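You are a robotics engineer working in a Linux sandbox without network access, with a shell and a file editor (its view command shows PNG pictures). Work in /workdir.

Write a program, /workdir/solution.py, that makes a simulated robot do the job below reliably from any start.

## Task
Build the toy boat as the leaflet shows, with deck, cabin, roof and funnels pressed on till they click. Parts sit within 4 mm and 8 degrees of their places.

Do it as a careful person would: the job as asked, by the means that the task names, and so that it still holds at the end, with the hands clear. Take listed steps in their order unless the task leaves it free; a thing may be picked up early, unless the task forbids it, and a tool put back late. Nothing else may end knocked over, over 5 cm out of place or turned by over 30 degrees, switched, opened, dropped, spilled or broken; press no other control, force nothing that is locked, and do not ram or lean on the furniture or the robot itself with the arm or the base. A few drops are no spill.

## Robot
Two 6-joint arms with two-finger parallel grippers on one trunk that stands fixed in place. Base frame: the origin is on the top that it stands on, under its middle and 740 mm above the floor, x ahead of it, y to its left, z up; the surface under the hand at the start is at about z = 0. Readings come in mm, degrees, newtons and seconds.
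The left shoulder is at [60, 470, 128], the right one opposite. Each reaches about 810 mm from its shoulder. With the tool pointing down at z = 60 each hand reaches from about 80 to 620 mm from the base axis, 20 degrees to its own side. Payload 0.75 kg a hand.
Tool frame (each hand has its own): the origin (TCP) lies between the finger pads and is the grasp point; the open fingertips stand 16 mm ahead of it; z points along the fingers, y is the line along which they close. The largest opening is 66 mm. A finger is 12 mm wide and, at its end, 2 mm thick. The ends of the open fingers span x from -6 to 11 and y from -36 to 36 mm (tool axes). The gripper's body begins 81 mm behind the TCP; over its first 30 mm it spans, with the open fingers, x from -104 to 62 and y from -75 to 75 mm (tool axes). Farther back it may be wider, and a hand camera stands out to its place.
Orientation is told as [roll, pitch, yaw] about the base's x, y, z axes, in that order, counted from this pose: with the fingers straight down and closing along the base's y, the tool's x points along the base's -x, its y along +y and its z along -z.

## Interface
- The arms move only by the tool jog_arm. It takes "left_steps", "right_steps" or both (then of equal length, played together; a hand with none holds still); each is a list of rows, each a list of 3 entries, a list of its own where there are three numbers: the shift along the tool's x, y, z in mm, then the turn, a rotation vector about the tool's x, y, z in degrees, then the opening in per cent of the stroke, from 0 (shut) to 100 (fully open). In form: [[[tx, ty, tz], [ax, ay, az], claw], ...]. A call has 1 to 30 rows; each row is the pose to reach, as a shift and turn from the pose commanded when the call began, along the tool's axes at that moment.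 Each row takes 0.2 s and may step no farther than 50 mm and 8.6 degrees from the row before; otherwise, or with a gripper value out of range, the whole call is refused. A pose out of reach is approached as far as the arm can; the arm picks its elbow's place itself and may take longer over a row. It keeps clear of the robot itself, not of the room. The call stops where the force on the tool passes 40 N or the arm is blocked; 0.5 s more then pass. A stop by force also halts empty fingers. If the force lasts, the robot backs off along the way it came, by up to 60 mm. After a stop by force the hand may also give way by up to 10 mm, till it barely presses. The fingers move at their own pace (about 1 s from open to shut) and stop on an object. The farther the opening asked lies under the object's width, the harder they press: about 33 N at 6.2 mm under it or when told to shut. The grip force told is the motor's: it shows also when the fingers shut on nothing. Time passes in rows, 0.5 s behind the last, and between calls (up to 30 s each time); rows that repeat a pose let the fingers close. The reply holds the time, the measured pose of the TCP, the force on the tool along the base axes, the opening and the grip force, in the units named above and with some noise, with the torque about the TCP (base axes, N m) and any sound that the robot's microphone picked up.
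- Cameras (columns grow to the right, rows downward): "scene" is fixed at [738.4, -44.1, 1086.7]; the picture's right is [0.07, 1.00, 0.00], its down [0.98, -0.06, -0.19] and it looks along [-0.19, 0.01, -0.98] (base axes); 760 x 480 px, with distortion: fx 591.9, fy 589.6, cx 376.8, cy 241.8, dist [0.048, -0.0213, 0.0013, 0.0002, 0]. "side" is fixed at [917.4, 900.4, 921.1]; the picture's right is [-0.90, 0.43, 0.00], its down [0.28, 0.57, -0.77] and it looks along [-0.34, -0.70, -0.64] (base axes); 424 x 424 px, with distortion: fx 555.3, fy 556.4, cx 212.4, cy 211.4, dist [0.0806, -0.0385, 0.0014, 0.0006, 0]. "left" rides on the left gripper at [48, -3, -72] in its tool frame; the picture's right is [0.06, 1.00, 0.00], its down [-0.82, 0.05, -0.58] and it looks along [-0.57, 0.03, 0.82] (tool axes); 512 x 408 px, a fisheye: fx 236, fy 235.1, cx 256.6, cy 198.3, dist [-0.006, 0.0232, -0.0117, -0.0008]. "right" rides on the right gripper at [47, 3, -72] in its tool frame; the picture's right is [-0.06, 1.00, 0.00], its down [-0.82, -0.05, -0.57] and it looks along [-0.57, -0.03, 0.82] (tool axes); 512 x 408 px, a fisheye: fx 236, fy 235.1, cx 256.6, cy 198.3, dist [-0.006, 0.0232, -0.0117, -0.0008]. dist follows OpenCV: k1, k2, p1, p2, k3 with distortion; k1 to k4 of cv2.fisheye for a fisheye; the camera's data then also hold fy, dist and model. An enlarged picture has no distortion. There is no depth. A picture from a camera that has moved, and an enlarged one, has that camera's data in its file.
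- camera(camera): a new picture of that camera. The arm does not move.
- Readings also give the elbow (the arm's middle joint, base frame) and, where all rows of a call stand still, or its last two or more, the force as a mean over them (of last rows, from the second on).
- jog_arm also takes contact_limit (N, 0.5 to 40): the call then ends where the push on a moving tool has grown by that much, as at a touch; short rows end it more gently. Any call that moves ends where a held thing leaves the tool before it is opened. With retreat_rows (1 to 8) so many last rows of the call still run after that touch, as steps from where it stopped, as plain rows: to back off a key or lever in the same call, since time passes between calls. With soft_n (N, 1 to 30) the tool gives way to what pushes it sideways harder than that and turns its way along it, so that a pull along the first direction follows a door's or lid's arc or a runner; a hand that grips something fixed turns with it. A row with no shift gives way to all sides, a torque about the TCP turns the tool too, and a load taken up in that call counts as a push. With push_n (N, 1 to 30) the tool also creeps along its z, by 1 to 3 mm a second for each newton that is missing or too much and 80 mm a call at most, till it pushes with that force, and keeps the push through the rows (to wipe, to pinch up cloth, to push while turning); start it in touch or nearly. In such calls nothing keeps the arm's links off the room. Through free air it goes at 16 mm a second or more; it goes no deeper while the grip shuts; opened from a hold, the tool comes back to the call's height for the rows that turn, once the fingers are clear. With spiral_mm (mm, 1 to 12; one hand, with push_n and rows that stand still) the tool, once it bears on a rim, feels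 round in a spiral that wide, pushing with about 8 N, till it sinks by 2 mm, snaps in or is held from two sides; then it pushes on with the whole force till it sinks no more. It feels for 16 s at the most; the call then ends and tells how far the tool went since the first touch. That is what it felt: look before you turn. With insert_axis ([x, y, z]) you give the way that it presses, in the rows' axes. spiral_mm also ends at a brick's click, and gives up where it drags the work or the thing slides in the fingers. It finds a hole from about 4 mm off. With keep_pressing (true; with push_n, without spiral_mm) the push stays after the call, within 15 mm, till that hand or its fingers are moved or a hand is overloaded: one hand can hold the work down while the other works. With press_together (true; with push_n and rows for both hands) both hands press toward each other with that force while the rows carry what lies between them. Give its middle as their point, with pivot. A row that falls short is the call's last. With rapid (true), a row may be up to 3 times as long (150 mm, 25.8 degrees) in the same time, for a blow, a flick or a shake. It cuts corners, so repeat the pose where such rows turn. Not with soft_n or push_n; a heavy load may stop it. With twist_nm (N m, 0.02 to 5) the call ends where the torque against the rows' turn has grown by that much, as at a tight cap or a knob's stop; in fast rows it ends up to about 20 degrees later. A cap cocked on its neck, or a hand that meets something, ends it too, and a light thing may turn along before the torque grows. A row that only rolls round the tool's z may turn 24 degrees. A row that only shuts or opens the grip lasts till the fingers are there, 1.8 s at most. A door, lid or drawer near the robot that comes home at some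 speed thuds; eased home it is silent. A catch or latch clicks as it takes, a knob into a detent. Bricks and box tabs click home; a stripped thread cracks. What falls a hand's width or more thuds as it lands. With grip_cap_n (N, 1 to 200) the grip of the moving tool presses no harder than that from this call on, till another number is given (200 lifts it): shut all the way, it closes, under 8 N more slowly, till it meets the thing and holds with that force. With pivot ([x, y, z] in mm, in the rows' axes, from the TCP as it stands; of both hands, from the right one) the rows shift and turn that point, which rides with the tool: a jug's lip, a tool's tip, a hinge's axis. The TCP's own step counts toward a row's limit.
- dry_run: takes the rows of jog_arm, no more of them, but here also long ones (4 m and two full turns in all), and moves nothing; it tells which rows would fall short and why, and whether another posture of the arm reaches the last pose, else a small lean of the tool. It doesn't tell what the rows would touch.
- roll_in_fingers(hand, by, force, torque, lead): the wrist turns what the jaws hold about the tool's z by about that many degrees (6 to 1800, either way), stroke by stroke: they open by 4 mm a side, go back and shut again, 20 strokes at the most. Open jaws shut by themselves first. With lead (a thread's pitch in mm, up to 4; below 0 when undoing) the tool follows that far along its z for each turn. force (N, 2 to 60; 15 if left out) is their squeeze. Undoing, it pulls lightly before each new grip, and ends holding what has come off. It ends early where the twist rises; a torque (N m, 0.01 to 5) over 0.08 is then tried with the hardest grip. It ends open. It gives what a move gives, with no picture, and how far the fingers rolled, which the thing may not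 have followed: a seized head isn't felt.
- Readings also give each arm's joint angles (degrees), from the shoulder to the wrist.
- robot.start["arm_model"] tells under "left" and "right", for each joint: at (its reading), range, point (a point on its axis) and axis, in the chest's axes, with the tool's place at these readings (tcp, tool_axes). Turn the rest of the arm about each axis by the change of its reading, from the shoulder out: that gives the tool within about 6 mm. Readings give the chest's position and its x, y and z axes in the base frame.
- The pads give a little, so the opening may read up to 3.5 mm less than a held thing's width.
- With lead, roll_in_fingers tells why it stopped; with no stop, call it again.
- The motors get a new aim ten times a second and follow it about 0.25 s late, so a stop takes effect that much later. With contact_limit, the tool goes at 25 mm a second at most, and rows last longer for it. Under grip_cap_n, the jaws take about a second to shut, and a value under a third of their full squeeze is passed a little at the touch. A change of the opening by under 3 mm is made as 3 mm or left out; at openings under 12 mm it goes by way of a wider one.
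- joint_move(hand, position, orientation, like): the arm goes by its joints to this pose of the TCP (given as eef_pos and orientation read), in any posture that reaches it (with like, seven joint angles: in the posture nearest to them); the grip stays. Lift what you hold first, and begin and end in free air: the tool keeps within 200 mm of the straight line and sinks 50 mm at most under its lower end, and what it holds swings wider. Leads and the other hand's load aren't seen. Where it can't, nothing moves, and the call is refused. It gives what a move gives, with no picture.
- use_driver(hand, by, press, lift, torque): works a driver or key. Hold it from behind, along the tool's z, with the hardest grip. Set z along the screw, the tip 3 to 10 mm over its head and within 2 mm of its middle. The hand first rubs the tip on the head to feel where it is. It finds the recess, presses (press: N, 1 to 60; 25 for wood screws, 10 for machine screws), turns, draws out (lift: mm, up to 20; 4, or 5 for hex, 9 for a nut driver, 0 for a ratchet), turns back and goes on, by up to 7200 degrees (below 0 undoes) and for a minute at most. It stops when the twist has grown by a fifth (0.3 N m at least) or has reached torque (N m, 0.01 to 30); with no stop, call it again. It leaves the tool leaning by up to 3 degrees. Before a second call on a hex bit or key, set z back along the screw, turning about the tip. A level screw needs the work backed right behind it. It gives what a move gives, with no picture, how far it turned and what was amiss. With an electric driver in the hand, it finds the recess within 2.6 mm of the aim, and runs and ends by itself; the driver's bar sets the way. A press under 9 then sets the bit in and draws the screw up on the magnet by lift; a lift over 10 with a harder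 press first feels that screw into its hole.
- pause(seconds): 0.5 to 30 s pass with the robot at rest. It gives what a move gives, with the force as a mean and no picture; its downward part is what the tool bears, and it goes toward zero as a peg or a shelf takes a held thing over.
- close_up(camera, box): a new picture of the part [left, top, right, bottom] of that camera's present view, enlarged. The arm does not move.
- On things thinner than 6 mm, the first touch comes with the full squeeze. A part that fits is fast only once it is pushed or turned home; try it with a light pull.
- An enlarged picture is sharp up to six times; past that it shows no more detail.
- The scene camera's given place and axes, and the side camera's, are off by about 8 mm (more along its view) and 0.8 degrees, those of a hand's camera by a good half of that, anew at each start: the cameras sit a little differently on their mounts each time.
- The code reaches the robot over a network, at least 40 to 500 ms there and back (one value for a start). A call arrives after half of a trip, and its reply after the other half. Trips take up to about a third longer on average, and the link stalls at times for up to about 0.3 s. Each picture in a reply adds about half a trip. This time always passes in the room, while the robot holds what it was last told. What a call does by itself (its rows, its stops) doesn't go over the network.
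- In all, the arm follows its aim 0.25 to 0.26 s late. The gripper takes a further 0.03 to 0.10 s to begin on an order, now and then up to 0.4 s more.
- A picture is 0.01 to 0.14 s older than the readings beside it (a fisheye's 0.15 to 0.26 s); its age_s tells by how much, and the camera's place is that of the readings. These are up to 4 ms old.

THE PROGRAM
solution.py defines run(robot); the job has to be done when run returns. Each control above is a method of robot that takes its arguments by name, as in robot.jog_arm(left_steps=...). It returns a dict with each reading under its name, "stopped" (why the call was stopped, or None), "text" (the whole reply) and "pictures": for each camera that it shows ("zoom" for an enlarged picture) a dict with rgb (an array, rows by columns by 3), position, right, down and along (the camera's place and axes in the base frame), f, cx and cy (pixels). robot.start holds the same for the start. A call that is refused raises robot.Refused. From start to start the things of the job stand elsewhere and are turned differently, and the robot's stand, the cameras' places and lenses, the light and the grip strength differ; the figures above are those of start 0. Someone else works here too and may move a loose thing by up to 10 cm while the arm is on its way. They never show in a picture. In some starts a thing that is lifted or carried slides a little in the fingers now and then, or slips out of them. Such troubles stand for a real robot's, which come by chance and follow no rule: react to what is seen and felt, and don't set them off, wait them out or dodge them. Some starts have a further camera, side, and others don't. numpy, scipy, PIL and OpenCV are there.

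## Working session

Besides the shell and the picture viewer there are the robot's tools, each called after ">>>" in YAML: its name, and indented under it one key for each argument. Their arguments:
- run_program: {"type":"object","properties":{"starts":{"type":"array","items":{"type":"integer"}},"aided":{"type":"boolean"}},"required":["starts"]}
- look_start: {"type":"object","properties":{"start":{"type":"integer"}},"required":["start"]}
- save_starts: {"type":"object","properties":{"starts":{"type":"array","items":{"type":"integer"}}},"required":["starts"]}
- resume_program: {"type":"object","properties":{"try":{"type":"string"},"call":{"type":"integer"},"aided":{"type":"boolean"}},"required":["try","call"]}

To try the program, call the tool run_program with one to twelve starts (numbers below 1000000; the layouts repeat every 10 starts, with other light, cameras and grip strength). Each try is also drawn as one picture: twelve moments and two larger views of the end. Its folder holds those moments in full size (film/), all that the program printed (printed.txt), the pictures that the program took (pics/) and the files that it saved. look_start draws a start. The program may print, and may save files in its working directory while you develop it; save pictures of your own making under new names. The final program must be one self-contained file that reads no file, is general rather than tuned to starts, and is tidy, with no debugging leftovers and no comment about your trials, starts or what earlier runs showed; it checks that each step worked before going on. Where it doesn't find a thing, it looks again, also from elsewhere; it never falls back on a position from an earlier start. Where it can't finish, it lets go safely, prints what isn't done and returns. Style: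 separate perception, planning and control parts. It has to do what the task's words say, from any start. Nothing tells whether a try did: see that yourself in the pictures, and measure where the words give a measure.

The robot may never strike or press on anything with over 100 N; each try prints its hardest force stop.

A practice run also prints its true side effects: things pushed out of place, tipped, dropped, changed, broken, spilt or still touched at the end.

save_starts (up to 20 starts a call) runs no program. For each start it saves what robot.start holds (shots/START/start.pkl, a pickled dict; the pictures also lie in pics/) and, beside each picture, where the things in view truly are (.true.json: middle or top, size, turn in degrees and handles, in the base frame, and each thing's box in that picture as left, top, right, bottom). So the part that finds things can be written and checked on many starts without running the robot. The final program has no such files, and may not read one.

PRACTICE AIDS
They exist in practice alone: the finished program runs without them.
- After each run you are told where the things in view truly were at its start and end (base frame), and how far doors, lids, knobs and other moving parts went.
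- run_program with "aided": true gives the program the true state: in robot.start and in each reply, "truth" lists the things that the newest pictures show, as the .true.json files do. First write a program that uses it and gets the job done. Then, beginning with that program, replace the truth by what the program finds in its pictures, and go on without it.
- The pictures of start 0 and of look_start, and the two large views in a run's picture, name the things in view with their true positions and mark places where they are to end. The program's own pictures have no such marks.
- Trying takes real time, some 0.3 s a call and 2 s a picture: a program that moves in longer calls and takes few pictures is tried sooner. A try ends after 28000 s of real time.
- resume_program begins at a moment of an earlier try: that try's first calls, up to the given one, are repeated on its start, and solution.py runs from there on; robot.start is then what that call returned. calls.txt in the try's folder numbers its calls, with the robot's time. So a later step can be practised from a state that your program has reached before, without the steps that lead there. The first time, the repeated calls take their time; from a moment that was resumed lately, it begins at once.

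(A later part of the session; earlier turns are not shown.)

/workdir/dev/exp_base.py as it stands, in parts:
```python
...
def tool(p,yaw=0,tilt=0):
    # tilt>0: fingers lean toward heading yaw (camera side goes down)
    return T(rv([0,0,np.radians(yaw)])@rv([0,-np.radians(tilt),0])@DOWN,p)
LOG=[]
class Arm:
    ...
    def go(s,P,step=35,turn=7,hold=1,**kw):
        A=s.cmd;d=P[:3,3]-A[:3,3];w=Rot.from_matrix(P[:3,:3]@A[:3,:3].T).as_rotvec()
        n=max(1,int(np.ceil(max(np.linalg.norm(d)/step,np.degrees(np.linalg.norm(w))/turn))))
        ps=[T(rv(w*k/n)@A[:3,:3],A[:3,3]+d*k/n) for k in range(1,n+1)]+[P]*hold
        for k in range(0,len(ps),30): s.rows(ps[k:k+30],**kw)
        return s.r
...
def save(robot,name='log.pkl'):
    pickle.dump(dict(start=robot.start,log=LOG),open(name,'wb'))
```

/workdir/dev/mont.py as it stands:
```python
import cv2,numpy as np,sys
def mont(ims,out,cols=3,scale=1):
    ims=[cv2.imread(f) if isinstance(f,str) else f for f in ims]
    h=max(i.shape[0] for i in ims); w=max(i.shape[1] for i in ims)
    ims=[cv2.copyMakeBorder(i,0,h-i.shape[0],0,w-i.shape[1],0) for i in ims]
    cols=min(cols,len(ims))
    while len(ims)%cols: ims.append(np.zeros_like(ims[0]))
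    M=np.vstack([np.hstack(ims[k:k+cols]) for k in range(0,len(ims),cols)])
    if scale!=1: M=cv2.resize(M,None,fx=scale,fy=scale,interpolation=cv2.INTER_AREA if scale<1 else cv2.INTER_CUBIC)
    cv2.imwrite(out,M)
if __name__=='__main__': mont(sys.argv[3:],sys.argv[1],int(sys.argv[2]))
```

View /workdir/v/a.png

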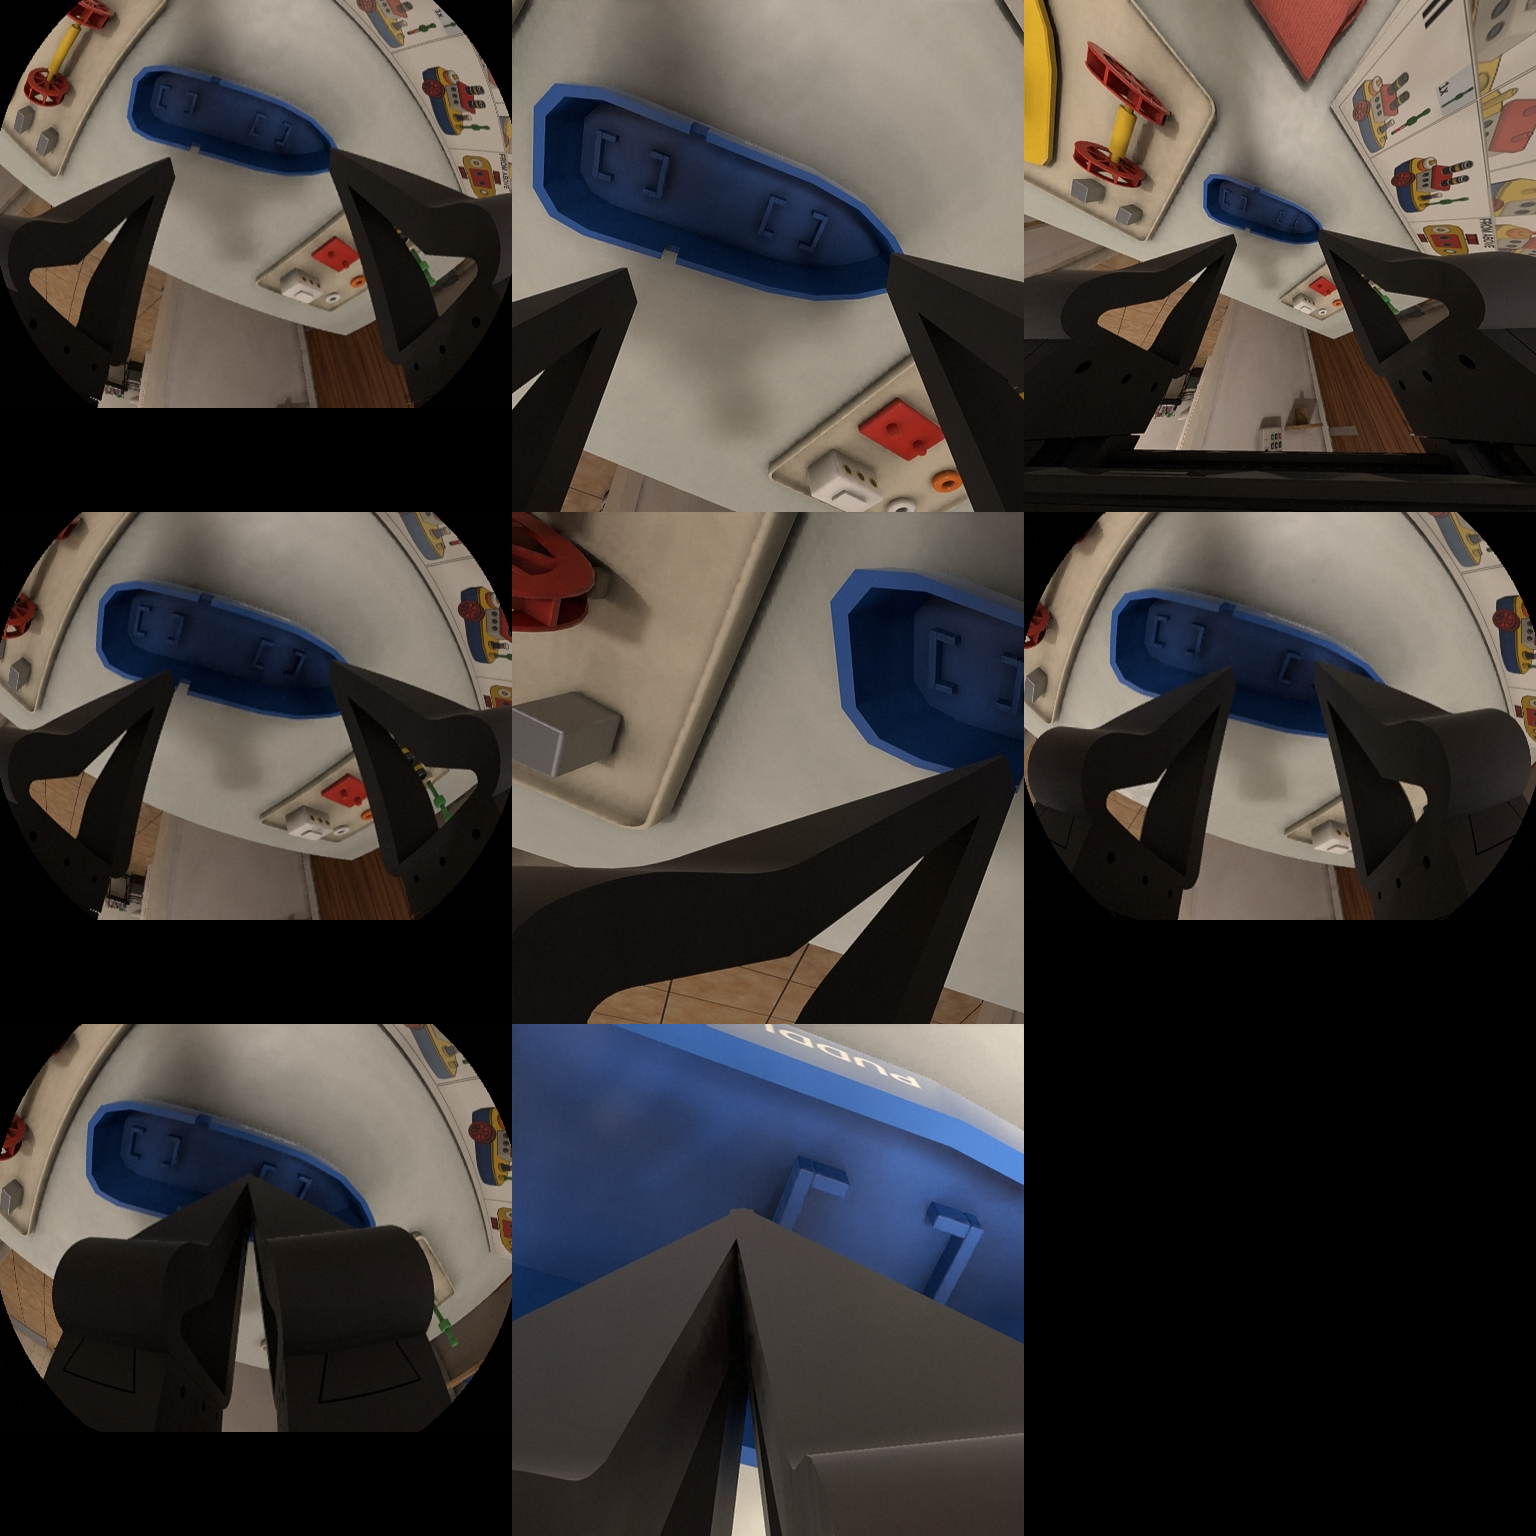

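```bash
cd /workdir; cat > dev/kin.py <<'EOF'
import numpy as np
from scipy.spatial.transform import Rotation as Rot
DOWN=np.diag([-1.,1,-1])
def rv(v): return Rot.from_rotvec(np.asarray(v,float)).as_matrix()
def rpy(o): return Rot.from_euler('xyz',o,degrees=True).as_matrix()@DOWN
def T(R,p):
    M=np.eye(4);M[:3,:3]=R;M[:3,3]=p;return M
IDX=[0,1,3,4,5,6]
class Kin:
    def __init__(s,start,side):
        m=start['arm_model'][side];c=np.array([0,0,128.])
        s.q0=np.radians(m['at'])[IDX];s.pt=np.array(m['point'])[IDX]+c
        a=np.array(m['axis'])[IDX];s.ax=a/np.linalg.norm(a,axis=1)[:,None]
        s.T0=T(Rot.from_matrix(np.array(m['tool_axes']).T).as_matrix(),np.array(m['tcp'])+c)
    def fk(s,q,jac=False):
        M=np.eye(4);A=[];P=[]
        for i in range(6):
            A.append(M[:3,:3]@s.ax[i]);P.append(M[:3,:3]@s.pt[i]+M[:3,3])
            R=rv(s.ax[i]*(q[i]-s.q0[i]));M=M@T(R,s.pt[i]-R@s.pt[i])
        M=M@s.T0
        if not jac:return M
        A=np.array(A);P=np.array(P)
        return M,np.vstack([np.cross(A,M[:3,3]-P).T,A.T])
    def ik(s,P,q):
        q=q.copy()
        for _ in range(30):
            M,J=s.fk(q,True);e=np.r_[P[:3,3]-M[:3,3],Rot.from_matrix(P[:3,:3]@M[:3,:3].T).as_rotvec()]
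            d=np.linalg.solve(J,e);q+=d*min(1,0.3/max(1e-9,abs(d).max()))
            if abs(d).max()<1e-7:break
        return q
EOF
cat > dev/an1.py <<'EOF'
import pickle,sys;sys.path.insert(0,'dev')
from kin import *
np.set_printoptions(suppress=True,linewidth=200,precision=2)
D=pickle.load(open('runs/003_start5/log.pkl','rb'));K=Kin(D['start'],'right')
J=[l for l in D['log'] if l['kind']=='jog']
rows=[]
for l in J:
    r=l['r'];qr=np.radians(r['right_joint angles'])[IDX];M=T(rpy(r['right_orientation']),r['right_eef_pos'])
    qm=K.ik(M,qr);qc=K.ik(l['cmd'],qr);_,Jm=K.fk(qm,True)
    tau=Jm.T@np.r_[np.array(r['right_wrist_force'])/1000,r['right_torque']]
    rows.append(np.r_[np.degrees(qc),np.degrees(qm),np.degrees(qr),tau])
R=np.array(rows)
print('ik-read',(R[:,6:12]-R[:,12:18]).mean(0),(R[:,6:12]-R[:,12:18]).std(0))
for i in list(range(0,52))+list(range(76,110)):
    print(i,'dqc',R[i,:6]-R[i-1,:6],'e',R[i,:6]-R[i,6:12],'tau',R[i,18:])
for j in range(6):
    e=R[:,j]-R[:,6+j];print(j,np.polyfit(np.radians(e),R[:,18+j],1),np.corrcoef(e,R[:,18+j])[0,1])
EOF
python3 dev/an1.py; python3 -c "import matplotlib; print(matplotlib.__version__)"; python3 -c "import numba"; python3 -c "import mujoco"; which gcc g++ cc
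```

```text
ik-read [-0.   -0.02  0.03  0.01 -0.01 -0.01] [0.03 0.04 0.06 0.03 0.06 0.05]
0 dqc [ 39.97  28.63 -39.77 -12.74  10.3   94.07] e [-0.09  0.14  0.66 -0.1  -0.6  -0.  ] tau [ 0.04  1.19  2.68 -0.05  1.9  -0.03]
1 dqc [  0.     0.66  10.35  -0.   -11.01  -0.  ] e [-0.01  0.68  0.78 -0.11 -0.66  0.1 ] tau [ 0.18 -1.05 -0.93  0.06 -0.19  0.01]
2 dqc [-0.12  0.25 -0.44 -0.    0.19 -0.12] e [-0.01  0.65  0.26 -0.11 -0.41  0.1 ] tau [0.25 0.   1.04 0.09 0.97 0.01]
3 dqc [-0.12  0.26 -0.45 -0.    0.19 -0.12] e [ 0.02  0.61 -0.07 -0.1  -0.34  0.13] tau [ 0.12  0.89  1.77  0.    1.12 -0.02]
4 dqc [-0.11  0.26 -0.45 -0.    0.19 -0.11] e [-0.03  0.55 -0.39 -0.1  -0.15  0.09] tau [-0.01  0.47  2.2  -0.04  1.69  0.  ]
5 dqc [-0.11  0.26 -0.45 -0.    0.19 -0.11] e [-0.06  0.58 -0.46 -0.11  0.07  0.06] tau [ 0.29  1.1   2.6   0.03  1.7  -0.02]
6 dqc [-0.11  0.26 -0.46 -0.    0.2  -0.11] e [ 0.04  0.49 -0.3  -0.11  0.01  0.16] tau [-0.55  1.53  2.84 -0.24  1.68 -0.01]
7 dqc [-0.11  0.26 -0.46 -0.    0.2  -0.11] e [-0.02  0.6  -0.51 -0.11  0.11  0.09] tau [ 0.25  1.    2.53  0.04  1.67 -0.  ]
8 dqc [-0.11  0.27 -0.47 -0.    0.2  -0.11] e [ 0.06  0.34 -0.12 -0.1  -0.12  0.18] tau [-0.11  1.11  2.38 -0.1   1.5   0.03]
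9 dqc [-0.11  0.27 -0.47 -0.    0.2  -0.11] e [ 0.02  0.23 -0.03 -0.1  -0.1   0.13] tau [-0.11  0.81  2.29 -0.07  1.59  0.01]
10 dqc [ 0.11 -0.27  0.47  0.   -0.2   0.11] e [ 0.14 -0.06  0.48 -0.1  -0.32  0.25] tau [ 0.04 -0.16  0.42  0.    0.47  0.  ]
11 dqc [ 0.11 -0.27  0.47  0.   -0.2   0.11] e [ 0.25 -0.33  0.93 -0.1  -0.5   0.36] tau [ 0.16 -0.44 -0.4   0.06 -0.1   0.04]
12 dqc [ 0.11 -0.26  0.46  0.   -0.2   0.11] e [ 0.31 -0.6   0.96 -0.09 -0.66  0.52] tau [ 0.12 -1.09 -1.51  0.01 -0.73 -0.02]
13 dqc [ 0.11 -0.26  0.46  0.   -0.2   0.11] e [ 0.29 -0.85  1.07 -0.09 -0.72  0.5 ] tau [-0.21 -0.78 -1.67 -0.15 -1.04 -0.04]
14 dqc [ 0.11 -0.26  0.45  0.   -0.19  0.11] e [ 0.25 -1.18  1.35 -0.08 -0.88  0.46] tau [-0.2  -0.52 -1.79 -0.11 -1.29 -0.01]
15 dqc [ 0.11 -0.26  0.45  0.   -0.19  0.11] e [ 0.24 -1.36  0.87 -0.18 -0.52  0.47] tau [-0.03 -0.67 -2.23 -0.01 -1.6   0.01]
16 dqc [ 0.12 -0.26  0.45  0.   -0.19  0.12] e [ 0.26 -1.69  0.98 -0.17 -0.6   0.48] tau [-0.08 -0.55 -2.32 -0.05 -1.74 -0.01]
17 dqc [ 0.12 -0.25  0.44  0.   -0.19  0.12] e [ 0.16 -1.85  0.89 -0.17 -0.44  0.38] tau [-0.01 -0.74 -2.43 -0.02 -1.7  -0.03]
18 dqc [ 0.12 -0.25  0.44  0.   -0.19  0.12] e [ 0.27 -2.08  1.3  -0.17 -0.62  0.49] tau [-0.51 -0.83 -2.39 -0.23 -1.62 -0.04]
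19 dqc [ 0.12 -0.25  0.43  0.   -0.18  0.12] e [ 0.23 -2.33  1.18 -0.17 -0.65  0.45] tau [-0.16 -0.28 -2.43 -0.1  -1.91 -0.03]
20 dqc [ 0.12 -0.25  0.43  0.   -0.18  0.12] e [ 0.24 -2.37  1.27 -0.17 -0.71  0.46] tau [-0.43 -0.61 -2.57 -0.19 -1.88  0.01]
21 dqc [ 0.12 -0.25  0.42  0.   -0.18  0.12] e [ 0.3  -2.27  1.17 -0.18 -0.7   0.52] tau [ 0.21 -0.54 -2.27  0.03 -1.63 -0.02]
22 dqc [-0.12  0.25 -0.42 -0.    0.18 -0.12] e [ 0.17 -1.97  0.67 -0.18 -0.5   0.39] tau [ 0.57 -0.13 -1.63  0.19 -1.3   0.04]
23 dqc [-0.12  0.25 -0.43 -0.    0.18 -0.12] e [ 0.11 -1.65  0.16 -0.18 -0.21  0.23] tau [-0.12  1.46  1.09 -0.05  0.13  0.04]
24 dqc [-0.12  0.25 -0.43 -0.    0.18 -0.12] e [-0.04 -1.4  -0.11 -0.18 -0.19  0.09] tau [-0.07  1.51  1.34 -0.05  0.33 -0.01]
25 dqc [-0.12  0.25 -0.44 -0.    0.19 -0.12] e [-0.05 -1.07 -0.28 -0.18 -0.05  0.07] tau [ 0.5   0.9   1.35  0.16  0.66 -0.01]
26 dqc [ 0.12  0.25 -0.43  0.    0.18  0.12] e [ 0.09 -0.89  0.05 -0.19 -0.16  0.21] tau [ 0.12  1.12  1.85  0.02  1.   -0.01]
27 dqc [ 0.12  0.25 -0.43  0.    0.18  0.12] e [ 0.21 -0.59 -0.07 -0.19 -0.14  0.34] tau [ 0.17  1.5   2.05  0.06  0.97 -0.02]
28 dqc [ 0.12  0.25 -0.44  0.    0.19  0.12] e [ 0.18 -0.37  0.04 -0.19 -0.18  0.4 ] tau [-0.74  1.2   2.09 -0.32  1.17 -0.03]
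29 dqc [ 0.12  0.25 -0.44  0.    0.19  0.12] e [ 0.25 -0.14 -0.31 -0.19 -0.05  0.47] tau [-0.11  0.28  1.17 -0.05  0.86  0.02]
30 dqc [ 0.12  0.26 -0.45  0.    0.19  0.12] e [ 0.26  0.12 -0.22 -0.2  -0.1   0.48] tau [ 0.38  1.27  2.25  0.16  1.3  -0.  ]
31 dqc [ 0.12  0.26 -0.45  0.    0.19  0.12] e [ 0.22  0.34 -0.03 -0.2  -0.11  0.45] tau [-0.26  0.97  2.69 -0.15  1.87 -0.02]
32 dqc [ 0.12  0.26 -0.46  0.    0.2   0.12] e [ 0.26  0.4   0.04 -0.2  -0.35  0.48] tau [ 0.75  0.96  2.55  0.27  1.77 -0.02]
33 dqc [ 0.12  0.26 -0.46  0.    0.2   0.12] e [ 0.29  0.49 -0.36 -0.2  -0.03  0.51] tau [-0.16  1.31  2.73 -0.1   1.74  0.01]
34 dqc [-0.12 -0.26  0.46 -0.   -0.2  -0.12] e [ 0.15  0.17  0.18 -0.2  -0.25  0.37] tau [-0.17  0.41  1.61 -0.1   1.22 -0.02]
35 dqc [-0.12 -0.26  0.46 -0.   -0.2  -0.12] e [ 0.02 -0.11  0.65 -0.2  -0.44  0.24] tau [-0.28 -0.91 -1.15 -0.14 -0.51 -0.02]
36 dqc [-0.12 -0.26  0.45 -0.   -0.19 -0.12] e [-0.09 -0.37  1.07 -0.2  -0.7   0.14] tau [-0.16 -1.05 -1.51 -0.04 -0.77  0.01]
37 dqc [-0.12 -0.26  0.45 -0.   -0.19 -0.12] e [-0.21 -0.62  1.05 -0.2  -0.73  0.01] tau [-0.21 -1.23 -1.79 -0.05 -0.92  0.06]
38 dqc [-0.12 -0.25  0.44 -0.   -0.19 -0.12] e [-0.08 -0.88  0.77 -0.2  -0.59  0.04] tau [ 0.16 -1.14 -2.17  0.09 -1.29  0.04]
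39 dqc [-0.12 -0.25  0.44 -0.   -0.19 -0.12] e [-0.08 -1.11  0.6  -0.19 -0.38  0.04] tau [-0.18 -0.69 -2.   -0.1  -1.35 -0.01]
40 dqc [-0.12 -0.25  0.43 -0.   -0.18 -0.12] e [-0.17 -1.29  0.44 -0.19 -0.35 -0.05] tau [ 0.41 -0.47 -2.09  0.18 -1.56  0.06]
41 dqc [-0.12 -0.25  0.43 -0.   -0.18 -0.12] e [-0.09 -1.56  0.47 -0.18 -0.32  0.04] tau [ 0.51 -1.05 -2.61  0.18 -1.7   0.02]
42 dqc [-0.12 -0.24  0.42 -0.   -0.18 -0.12] e [-0.12 -1.79  0.68 -0.18 -0.49  0.  ] tau [ 0.25 -0.58 -2.47  0.11 -1.82  0.03]
43 dqc [-0.12 -0.24  0.42 -0.   -0.18 -0.12] e [-0.04 -1.75  0.29 -0.17 -0.34  0.08] tau [-0.08 -0.48 -2.52 -0.08 -1.92 -0.02]
44 dqc [-0.12 -0.24  0.42 -0.   -0.18 -0.12] e [ 0.05 -1.94  0.6  -0.16 -0.46  0.18] tau [-0.01 -0.5  -2.72 -0.02 -2.07  0.01]
45 dqc [-0.12 -0.24  0.41 -0.   -0.17 -0.12] e [ 0.01 -1.86  0.67 -0.16 -0.51  0.14] tau [-0.18 -0.49 -2.31 -0.08 -1.69 -0.01]
46 dqc [ 0.12  0.24 -0.41  0.    0.17  0.12] e [ 0.14 -1.58  0.17 -0.16 -0.3   0.27] tau [ 0.05 -1.08 -2.77 -0.   -1.83 -0.02]
47 dqc [ 0.12  0.24 -0.42  0.    0.18  0.12] e [ 0.26 -1.33 -0.22 -0.16 -0.16  0.39] tau [ 0.53  1.07  0.4   0.15 -0.24  0.02]
48 dqc [ 0.12  0.24 -0.42  0.    0.18  0.12] e [ 0.39 -1.05 -0.46 -0.16  0.01  0.52] tau [-0.09  1.6   1.7  -0.04  0.6   0.01]
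49 dqc [ 0.12  0.24 -0.42  0.    0.18  0.12] e [ 0.28 -0.84 -0.6  -0.17  0.03  0.5 ] tau [0.16 1.77 1.81 0.06 0.62 0.02]
50 dqc [ 0.   -0.05 -0.2   0.    0.25  0.  ] e [ 0.26 -0.89 -0.15 -0.18 -0.16  0.48] tau [0.45 1.56 1.73 0.16 0.66 0.02]
51 dqc [ 0.   -0.05 -0.21  0.    0.25  0.  ] e [ 0.26 -0.95 -0.2  -0.18 -0.05  0.48] tau [-0.11  1.11  1.37 -0.07  0.55  0.01]
76 dqc [0. 0. 0. 0. 0. 0.] e [ 0.04 -0.6  -0.05 -0.19 -0.05  0.27] tau [ 0.19  0.11 -0.24  0.13 -0.23  0.04]
77 dqc [-16.09 -30.35  42.16 -16.44 -24.44  54.24] e [ 0.12 -1.32  0.26 -0.81  0.14  0.51] tau [ 0.22 -0.   -1.9  -0.09 -1.16  0.03]
78 dqc [  0.75   5.8  -16.33  23.84   1.16 -72.42] e [ 0.17  0.35 -0.15 -0.65 -0.24  0.44] tau [ 0.58  0.2   1.69  0.04  1.06 -0.07]
79 dqc [-14.8   -9.86   9.56 -16.49   7.84  51.58] e [ 0.29 -0.93 -0.14 -0.94  0.59  0.67] tau [-0.14  0.29 -1.16 -0.12 -1.03 -0.02]
80 dqc [ 31.79  17.9  -21.31   5.21  11.23  -2.11] e [ 0.43  0.84 -1.12 -0.11  0.71  0.17] tau [-0.58  0.4   2.   -0.18  1.29  0.03]
81 dqc [-33.01 -26.97  33.43  14.    -9.16 -78.22] e [ 0.4  -1.    0.06 -0.74  0.44  0.76] tau [-0.27 -0.24 -1.87  0.04 -1.24  0.03]
82 dqc [ 31.25  30.77 -44.23  -5.54   9.03  29.13] e [ 0.21  1.13 -1.55 -0.21  0.66  0.51] tau [-0.1   1.15  2.63 -0.14  1.59  0.  ]
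83 dqc [-21.93 -11.22  27.4    3.51  -9.94 -28.38] e [-0.05 -1.02 -0.9  -0.66  0.54  0.19] tau [-0.   -0.12 -2.31  0.12 -1.49  0.01]
84 dqc [  6.93  -2.04  -7.95  -2.97  14.92 -16.55] e [ 0.55 -1.11 -1.15 -0.45  0.65  0.43] tau [-0.03  0.91  1.12 -0.03  0.25  0.02]
85 dqc [-5.08 -2.09  6.84 -5.53 -8.87 67.08] e [ 0.1  -1.21  0.31 -0.51 -0.03  0.49] tau [ 0.04 -0.26 -1.74  0.04 -0.99  0.01]
86 dqc [ -0.35  -2.59   5.03 -11.94 -11.99  34.32] e [ 0.26 -1.47  0.43 -0.9  -0.17  0.79] tau [ 0.28  0.07 -1.82 -0.04 -1.21  0.01]
87 dqc [ -2.77   5.83 -13.29   9.52  19.52  -3.68] e [ 0.11  0.82 -1.11 -0.54  0.8   0.36] tau [-0.04  0.6   1.92  0.01  1.01  0.03]
88 dqc [  9.87  -0.79   2.07   4.21   6.1  -11.2 ] e [ 0.56 -0.36  0.25 -0.39  0.42  0.31] tau [-0.26 -0.74 -1.55 -0.12 -0.85  0.01]
89 dqc [-12.07  -4.24  15.26   0.78 -17.57 -54.61] e [ 0.29 -1.41  0.25 -0.65  0.02  0.31] tau [ 0.2   0.05 -1.87  0.07 -1.2  -0.02]
90 dqc [ -0.09   6.21 -19.97  -2.31  18.97  26.42] e [ 0.2   0.58 -0.86 -0.61  0.56  0.51] tau [0.14 0.78 1.97 0.09 0.92 0.01]
91 dqc [ 20.5   17.98 -20.15   8.41  -5.32 -50.77] e [ 0.19  0.33 -0.02  0.13 -0.12 -0.22] tau [ 0.4   1.08  2.48 -0.06  1.63  0.02]
92 dqc [ -7.37 -15.2   15.96  -0.46   0.79  -6.66] e [ 0.5  -2.06  0.67 -0.55  0.34  0.67] tau [-0.02 -0.06 -2.09  0.15 -1.71 -0.01]
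93 dqc [-5.19  1.67  3.71 -2.19 -6.25 13.97] e [ 0.21 -0.17  0.38 -0.62 -0.06  0.72] tau [ 0.03 -0.93 -1.42  0.13 -0.53 -0.01]
94 dqc [ 14.2    1.45  -6.21 -18.17  -1.64  97.37] e [ 0.13  0.79 -0.94 -0.36  0.28  0.19] tau [-0.46  0.81  2.23  0.1   1.3   0.01]
95 dqc [  -6.18   11.48   -3.88   32.7   -11.41 -103.89] e [-0.11  0.86 -0.97  0.08  0.17 -0.22] tau [ 0.6   0.73  2.28 -0.2   1.48 -0.04]
96 dqc [-28.01 -17.28  12.24  -0.61  17.19 -27.19] e [ 0.   -1.83  0.34 -0.65  0.41 -0.05] tau [ 0.18  0.1  -1.8   0.48 -1.5   0.04]
97 dqc [ 12.78  -4.7    6.44 -16.71   0.33  10.56] e [ 0.46 -1.45  0.56 -0.78  0.17  0.49] tau [-0.31  0.08 -1.7  -0.07 -1.38  0.  ]
98 dqc [ 15.1   -0.93   1.09 -16.24  -9.93 124.23] e [ 0.13  1.02 -1.07 -0.5   0.4   0.4 ] tau [-0.52  0.39  1.82  0.03  1.01  0.02]
99 dqc [-17.71  -8.32  13.19   2.31  -8.43 -14.  ] e [ 0.69 -0.97  0.02 -0.94  0.21  1.18] tau [ 0.44 -0.22 -1.65 -0.02 -0.91 -0.06]
100 dqc [ 27.17  37.12 -47.02   9.29  26.57 -75.45] e [ 0.02  0.71 -0.83  0.15  0.23 -0.34] tau [ 0.04  1.04  2.63  0.02  1.82 -0.02]
101 dqc [-15.02 -26.69  28.97   2.7   -7.29  18.37] e [-0.11 -0.99  0.07 -0.21 -0.08  0.56] tau [ 0.14 -0.41 -2.11  0.   -1.38 -0.02]
102 dqc [ 16.62  16.2  -13.69  -3.69  -2.22  69.59] e [ 0.02  0.87 -0.61 -0.15  0.    0.01] tau [0.27 0.93 2.67 0.31 1.62 0.03]
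103 dqc [-13.99  -8.82   5.57   3.81   2.06 -66.76] e [ 0.02 -1.18  0.05 -0.25  0.17 -0.09] tau [-0.08 -0.04 -2.14 -0.03 -1.62  0.03]
104 dqc [  7.51   7.16  -8.18   4.05   1.14 -40.58] e [ 0.14  1.05 -0.89  0.04 -0.06 -0.06] tau [ 0.07  0.59  2.33 -0.14  1.53 -0.03]
105 dqc [-3.6  -8.    9.1  -9.48 -3.36 94.85] e [-0.02 -1.48  0.39 -0.43  0.04  0.8 ] tau [-0.29  0.29 -1.49 -0.12 -1.4   0.  ]
106 dqc [-27.49 -13.92  20.73  12.72 -19.46 -63.12] e [ 0.47 -1.68  0.68 -0.71 -0.36  0.67] tau [ 0.06 -0.1  -2.07  0.11 -1.29 -0.04]
107 dqc [20.41  2.28  5.17 -6.59  8.08 -5.85] e [ 0.68  0.55  0.6  -0.78  0.25  0.6 ] tau [-0.27 -0.51 -0.67 -0.09 -0.29  0.03]
108 dqc [ 14.59  36.62 -56.94  -3.83  25.53 -10.47] e [ 0.09  0.69 -0.7  -0.23  0.1  -0.2 ] tau [-0.52  1.09  2.67 -0.11  2.08  0.01]
109 dqc [-22.44 -31.64  46.76  20.58 -21.11 -40.22] e [-0.15 -1.66  0.56 -0.11 -0.13 -0.04] tau [-0.3  -0.17 -1.95  0.12 -1.24 -0.04]
0 [-11.63  -0.  ] -0.11452732250173014
1 [17.77  0.41] 0.3468247485442864
2 [-126.43    0.29] -0.7253927023599452
3 [-4.48 -0.04] -0.14690310133857304
4 [56.81  0.04] 0.3139704001700753
5 [-0.85  0.01] -0.14460753682036634Traceback (most recent call last):
  File "<string>", line 1, in <module>
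    import matplotlib; print(matplotlib.__version__)
    ^^^^^^^^^^^^^^^^^
ModuleNotFoundError: No module named 'matplotlib'
Traceback (most recent call last):
  File "<string>", line 1, in <module>
    import numba
ModuleNotFoundError: No module named 'numba'
which: no gcc in (/usr/local/sbin:/usr/local/bin:/usr/sbin:/usr/bin:/sbin:/bin)
which: no g++ in (/usr/local/sbin:/usr/local/bin:/usr/sbin:/usr/bin:/sbin:/bin)
which: no cc in (/usr/local/sbin:/usr/local/bin:/usr/sbin:/usr/bin:/sbin:/bin)
```

```bash
cd /workdir; cat > dev/e2.py <<'EOF'
def run(robot):
    a=Arm(robot,'right');K=Kin(robot.start,'right')
    a.go(tool([430,-140,130],45,0))
    q=K.ik(a.cmd,K.q0)
    for j,(amp,st) in enumerate([(0.8,0.05),(2.4,0.15),(1.6,0.1),(1.6,0.2),(1.6,0.2),(1.6,0.2)]):
        n=int(round(amp/st))
        for sg,m in ((1,n),(0,4),(-1,2*n),(0,4),(1,n)):
            for k in range(m):
                q[j]+=np.radians(st*sg);a.rows([K.fk(q)]);LOG[-1]['j']=j
    save(robot)
EOF
cat dev/kin.py dev/exp_base.py dev/e2.py > solution.py
```

```text
(no output)
```

>>> run_program:
  starts: [5]

```text
start 5: the program ran to its end; ended at 257 s after 337 calls; force stops 0; side effects: none; picture: runs/004_start5/film.png
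truly, at the start (base frame, mm): boat hull middle [445.0, -101.0, 20.0], turned 111.0 degrees; ballast weight middle [598.0, -337.0, 15.0], turned 174.0 degrees; ballast weight middle [603.0, -288.0, 15.0], turned 174.0 degrees; paddle wheel axle middle [482.0, -296.0, 31.0], turned 174.0 degrees; boat mast middle [414.0, 257.0, 51.0], turned 91.0 degrees; toy captain middle [469.0, 258.0, 25.0], turned 91.0 degrees; orange lifebuoy middle [532.0, 252.0, 9.0], turned 91.0 degrees; white lifebuoy middle [596.0, 253.0, 9.0], turned 91.0 degrees; boat deck middle [500.0, -405.0, 22.0], turned 174.0 degrees; boat cabin middle [591.0, 146.0, 24.0], turned 91.0 degrees; cabin roof middle [511.0, 144.0, 15.0], turned 91.0 degrees; boat funnel middle [416.0, 117.0, 22.0], turned 91.0 degrees; boat funnel middle [415.0, 175.0, 22.0], turned 91.0 degrees; small red t-shirt middle [204.0, -254.0, 11.0], its own corners (two of the hem, then the upper outer ends) [[95.0, -281.0, 12.0], [95.0, -207.0, 8.0], [174.0, -188.0, 9.0], [176.0, -319.0, 11.0]], the middle of its top edge [92.0, -259.0, 8.0], 27% lying open; boat leaflet middle [188.0, 75.0, 133.0], turned 92.0 degrees; deck parts tray middle [511.0, -354.0, 7.0], turned 84.0 degrees
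truly, at the end (base frame, mm): boat hull middle [445.0, -101.0, 20.0], turned 111.0 degrees; ballast weight middle [598.0, -337.0, 15.0], turned 174.0 degrees; ballast weight middle [603.0, -288.0, 15.0], turned 174.0 degrees; paddle wheel axle middle [482.0, -296.0, 31.0], turned 174.0 degrees; boat mast middle [414.0, 257.0, 51.0], turned 91.0 degrees; toy captain middle [469.0, 258.0, 25.0], turned 91.0 degrees; orange lifebuoy middle [532.0, 252.0, 9.0], turned 91.0 degrees; white lifebuoy middle [596.0, 253.0, 9.0], turned 91.0 degrees; boat deck middle [500.0, -405.0, 22.0], turned 174.0 degrees; boat cabin middle [591.0, 146.0, 24.0], turned 91.0 degrees; cabin roof middle [511.0, 144.0, 15.0], turned 91.0 degrees; boat funnel middle [416.0, 117.0, 22.0], turned 91.0 degrees; boat funnel middle [415.0, 175.0, 22.0], turned 91.0 degrees; deck parts tray middle [511.0, -354.0, 7.0], turned 84.0 degrees; small red t-shirt middle [204.0, -254.0, 11.0], its own corners (two of the hem, then the upper outer ends) [[95.0, -281.0, 12.0], [95.0, -207.0, 8.0], [174.0, -188.0, 9.0], [176.0, -319.0, 11.0]], the middle of its top edge [92.0, -259.0, 8.0], 27% lying open; boat leaflet middle [188.0, 75.0, 133.0], turned 92.0 degrees
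```

```bash
cd /workdir; cat > dev/plot.py <<'EOF'
import cv2,numpy as np
COL=[(200,0,0),(0,0,220),(0,150,0),(180,0,180),(0,140,200),(120,120,0),(0,0,0)]
def plot(series,w=760,h=260,title='',x=None,line=True):
    im=np.full((h,w,3),255,np.uint8)
    ys=np.concatenate([np.asarray(s,float) for s in series]);lo,hi=np.nanmin(ys),np.nanmax(ys);pad=(hi-lo)*.06+1e-9;lo-=pad;hi+=pad
    xs=[np.arange(len(s)) if x is None else np.asarray(x[i] if isinstance(x,list) else x) for i,s in enumerate(series)]
    x0,x1=min(v.min() for v in xs),max(v.max() for v in xs)
    X=lambda v:int(45+(v-x0)/(x1-x0+1e-9)*(w-55));Y=lambda v:int(h-15-(v-lo)/(hi-lo)*(h-20))
    def ticks(lo,hi):
        st=10**np.floor(np.log10((hi-lo)/4+1e-12));st*=next(m for m in (1,2,5,10) if (hi-lo)/(st*m)<=8)
        return np.arange(np.ceil(lo/st)*st,hi,st)
    for t in ticks(lo,hi): cv2.line(im,(45,Y(t)),(w,Y(t)),(225,)*3);cv2.putText(im,'%.4g'%round(t,6),(2,Y(t)+4),0,.38,(0,0,0))
    for t in ticks(x0,x1): cv2.line(im,(X(t),0),(X(t),h-15),(235,)*3);cv2.putText(im,'%.4g'%round(t,6),(X(t)-8,h-3),0,.38,(0,0,0))
    for k,(s,xx) in enumerate(zip(series,xs)):
        p=[(X(a),Y(b)) for a,b in zip(xx,s) if np.isfinite(b)]
        for i,q in enumerate(p):
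            cv2.circle(im,q,2,COL[k%7],-1)
            if line and i: cv2.line(im,p[i-1],q,COL[k%7],1,cv2.LINE_AA)
    cv2.putText(im,title,(50,14),0,.45,(0,0,0));return im
EOF
cat > dev/an2.py <<'EOF'
import pickle,sys;sys.path.insert(0,'dev')
from kin import *
from plot import *
from mont import mont
np.set_printoptions(suppress=True,linewidth=200,precision=2)
D=pickle.load(open('runs/004_start5/log.pkl','rb'));K=Kin(D['start'],'right')
J=[l for l in D['log'] if l['kind']=='jog']
rows=[]
for l in J:
    r=l['r'];qr=np.radians(r['right_joint angles'])[IDX];M=T(rpy(r['right_orientation']),r['right_eef_pos'])
    qm=K.ik(M,qr);qc=K.ik(l['cmd'],qr);_,Jm=K.fk(qm,True)
    rows.append(np.r_[np.degrees(qc),np.degrees(qm),l.get('j',-1),r['right_wrist_force']])
R=np.array(rows);R[:,:12]-=np.r_[R[0,:6],R[0,:6]]
ims=[plot([R[:,j],R[:,6+j]],title=f'joint {j}',w=1400,h=200) for j in range(6)]
ims.append(plot([R[:,13],R[:,14],R[:,15]],title='F',w=1400,h=200))
mont(ims,'v/a.png',1)
EOF
python3 dev/an2.py
```

```text
(no output)
```

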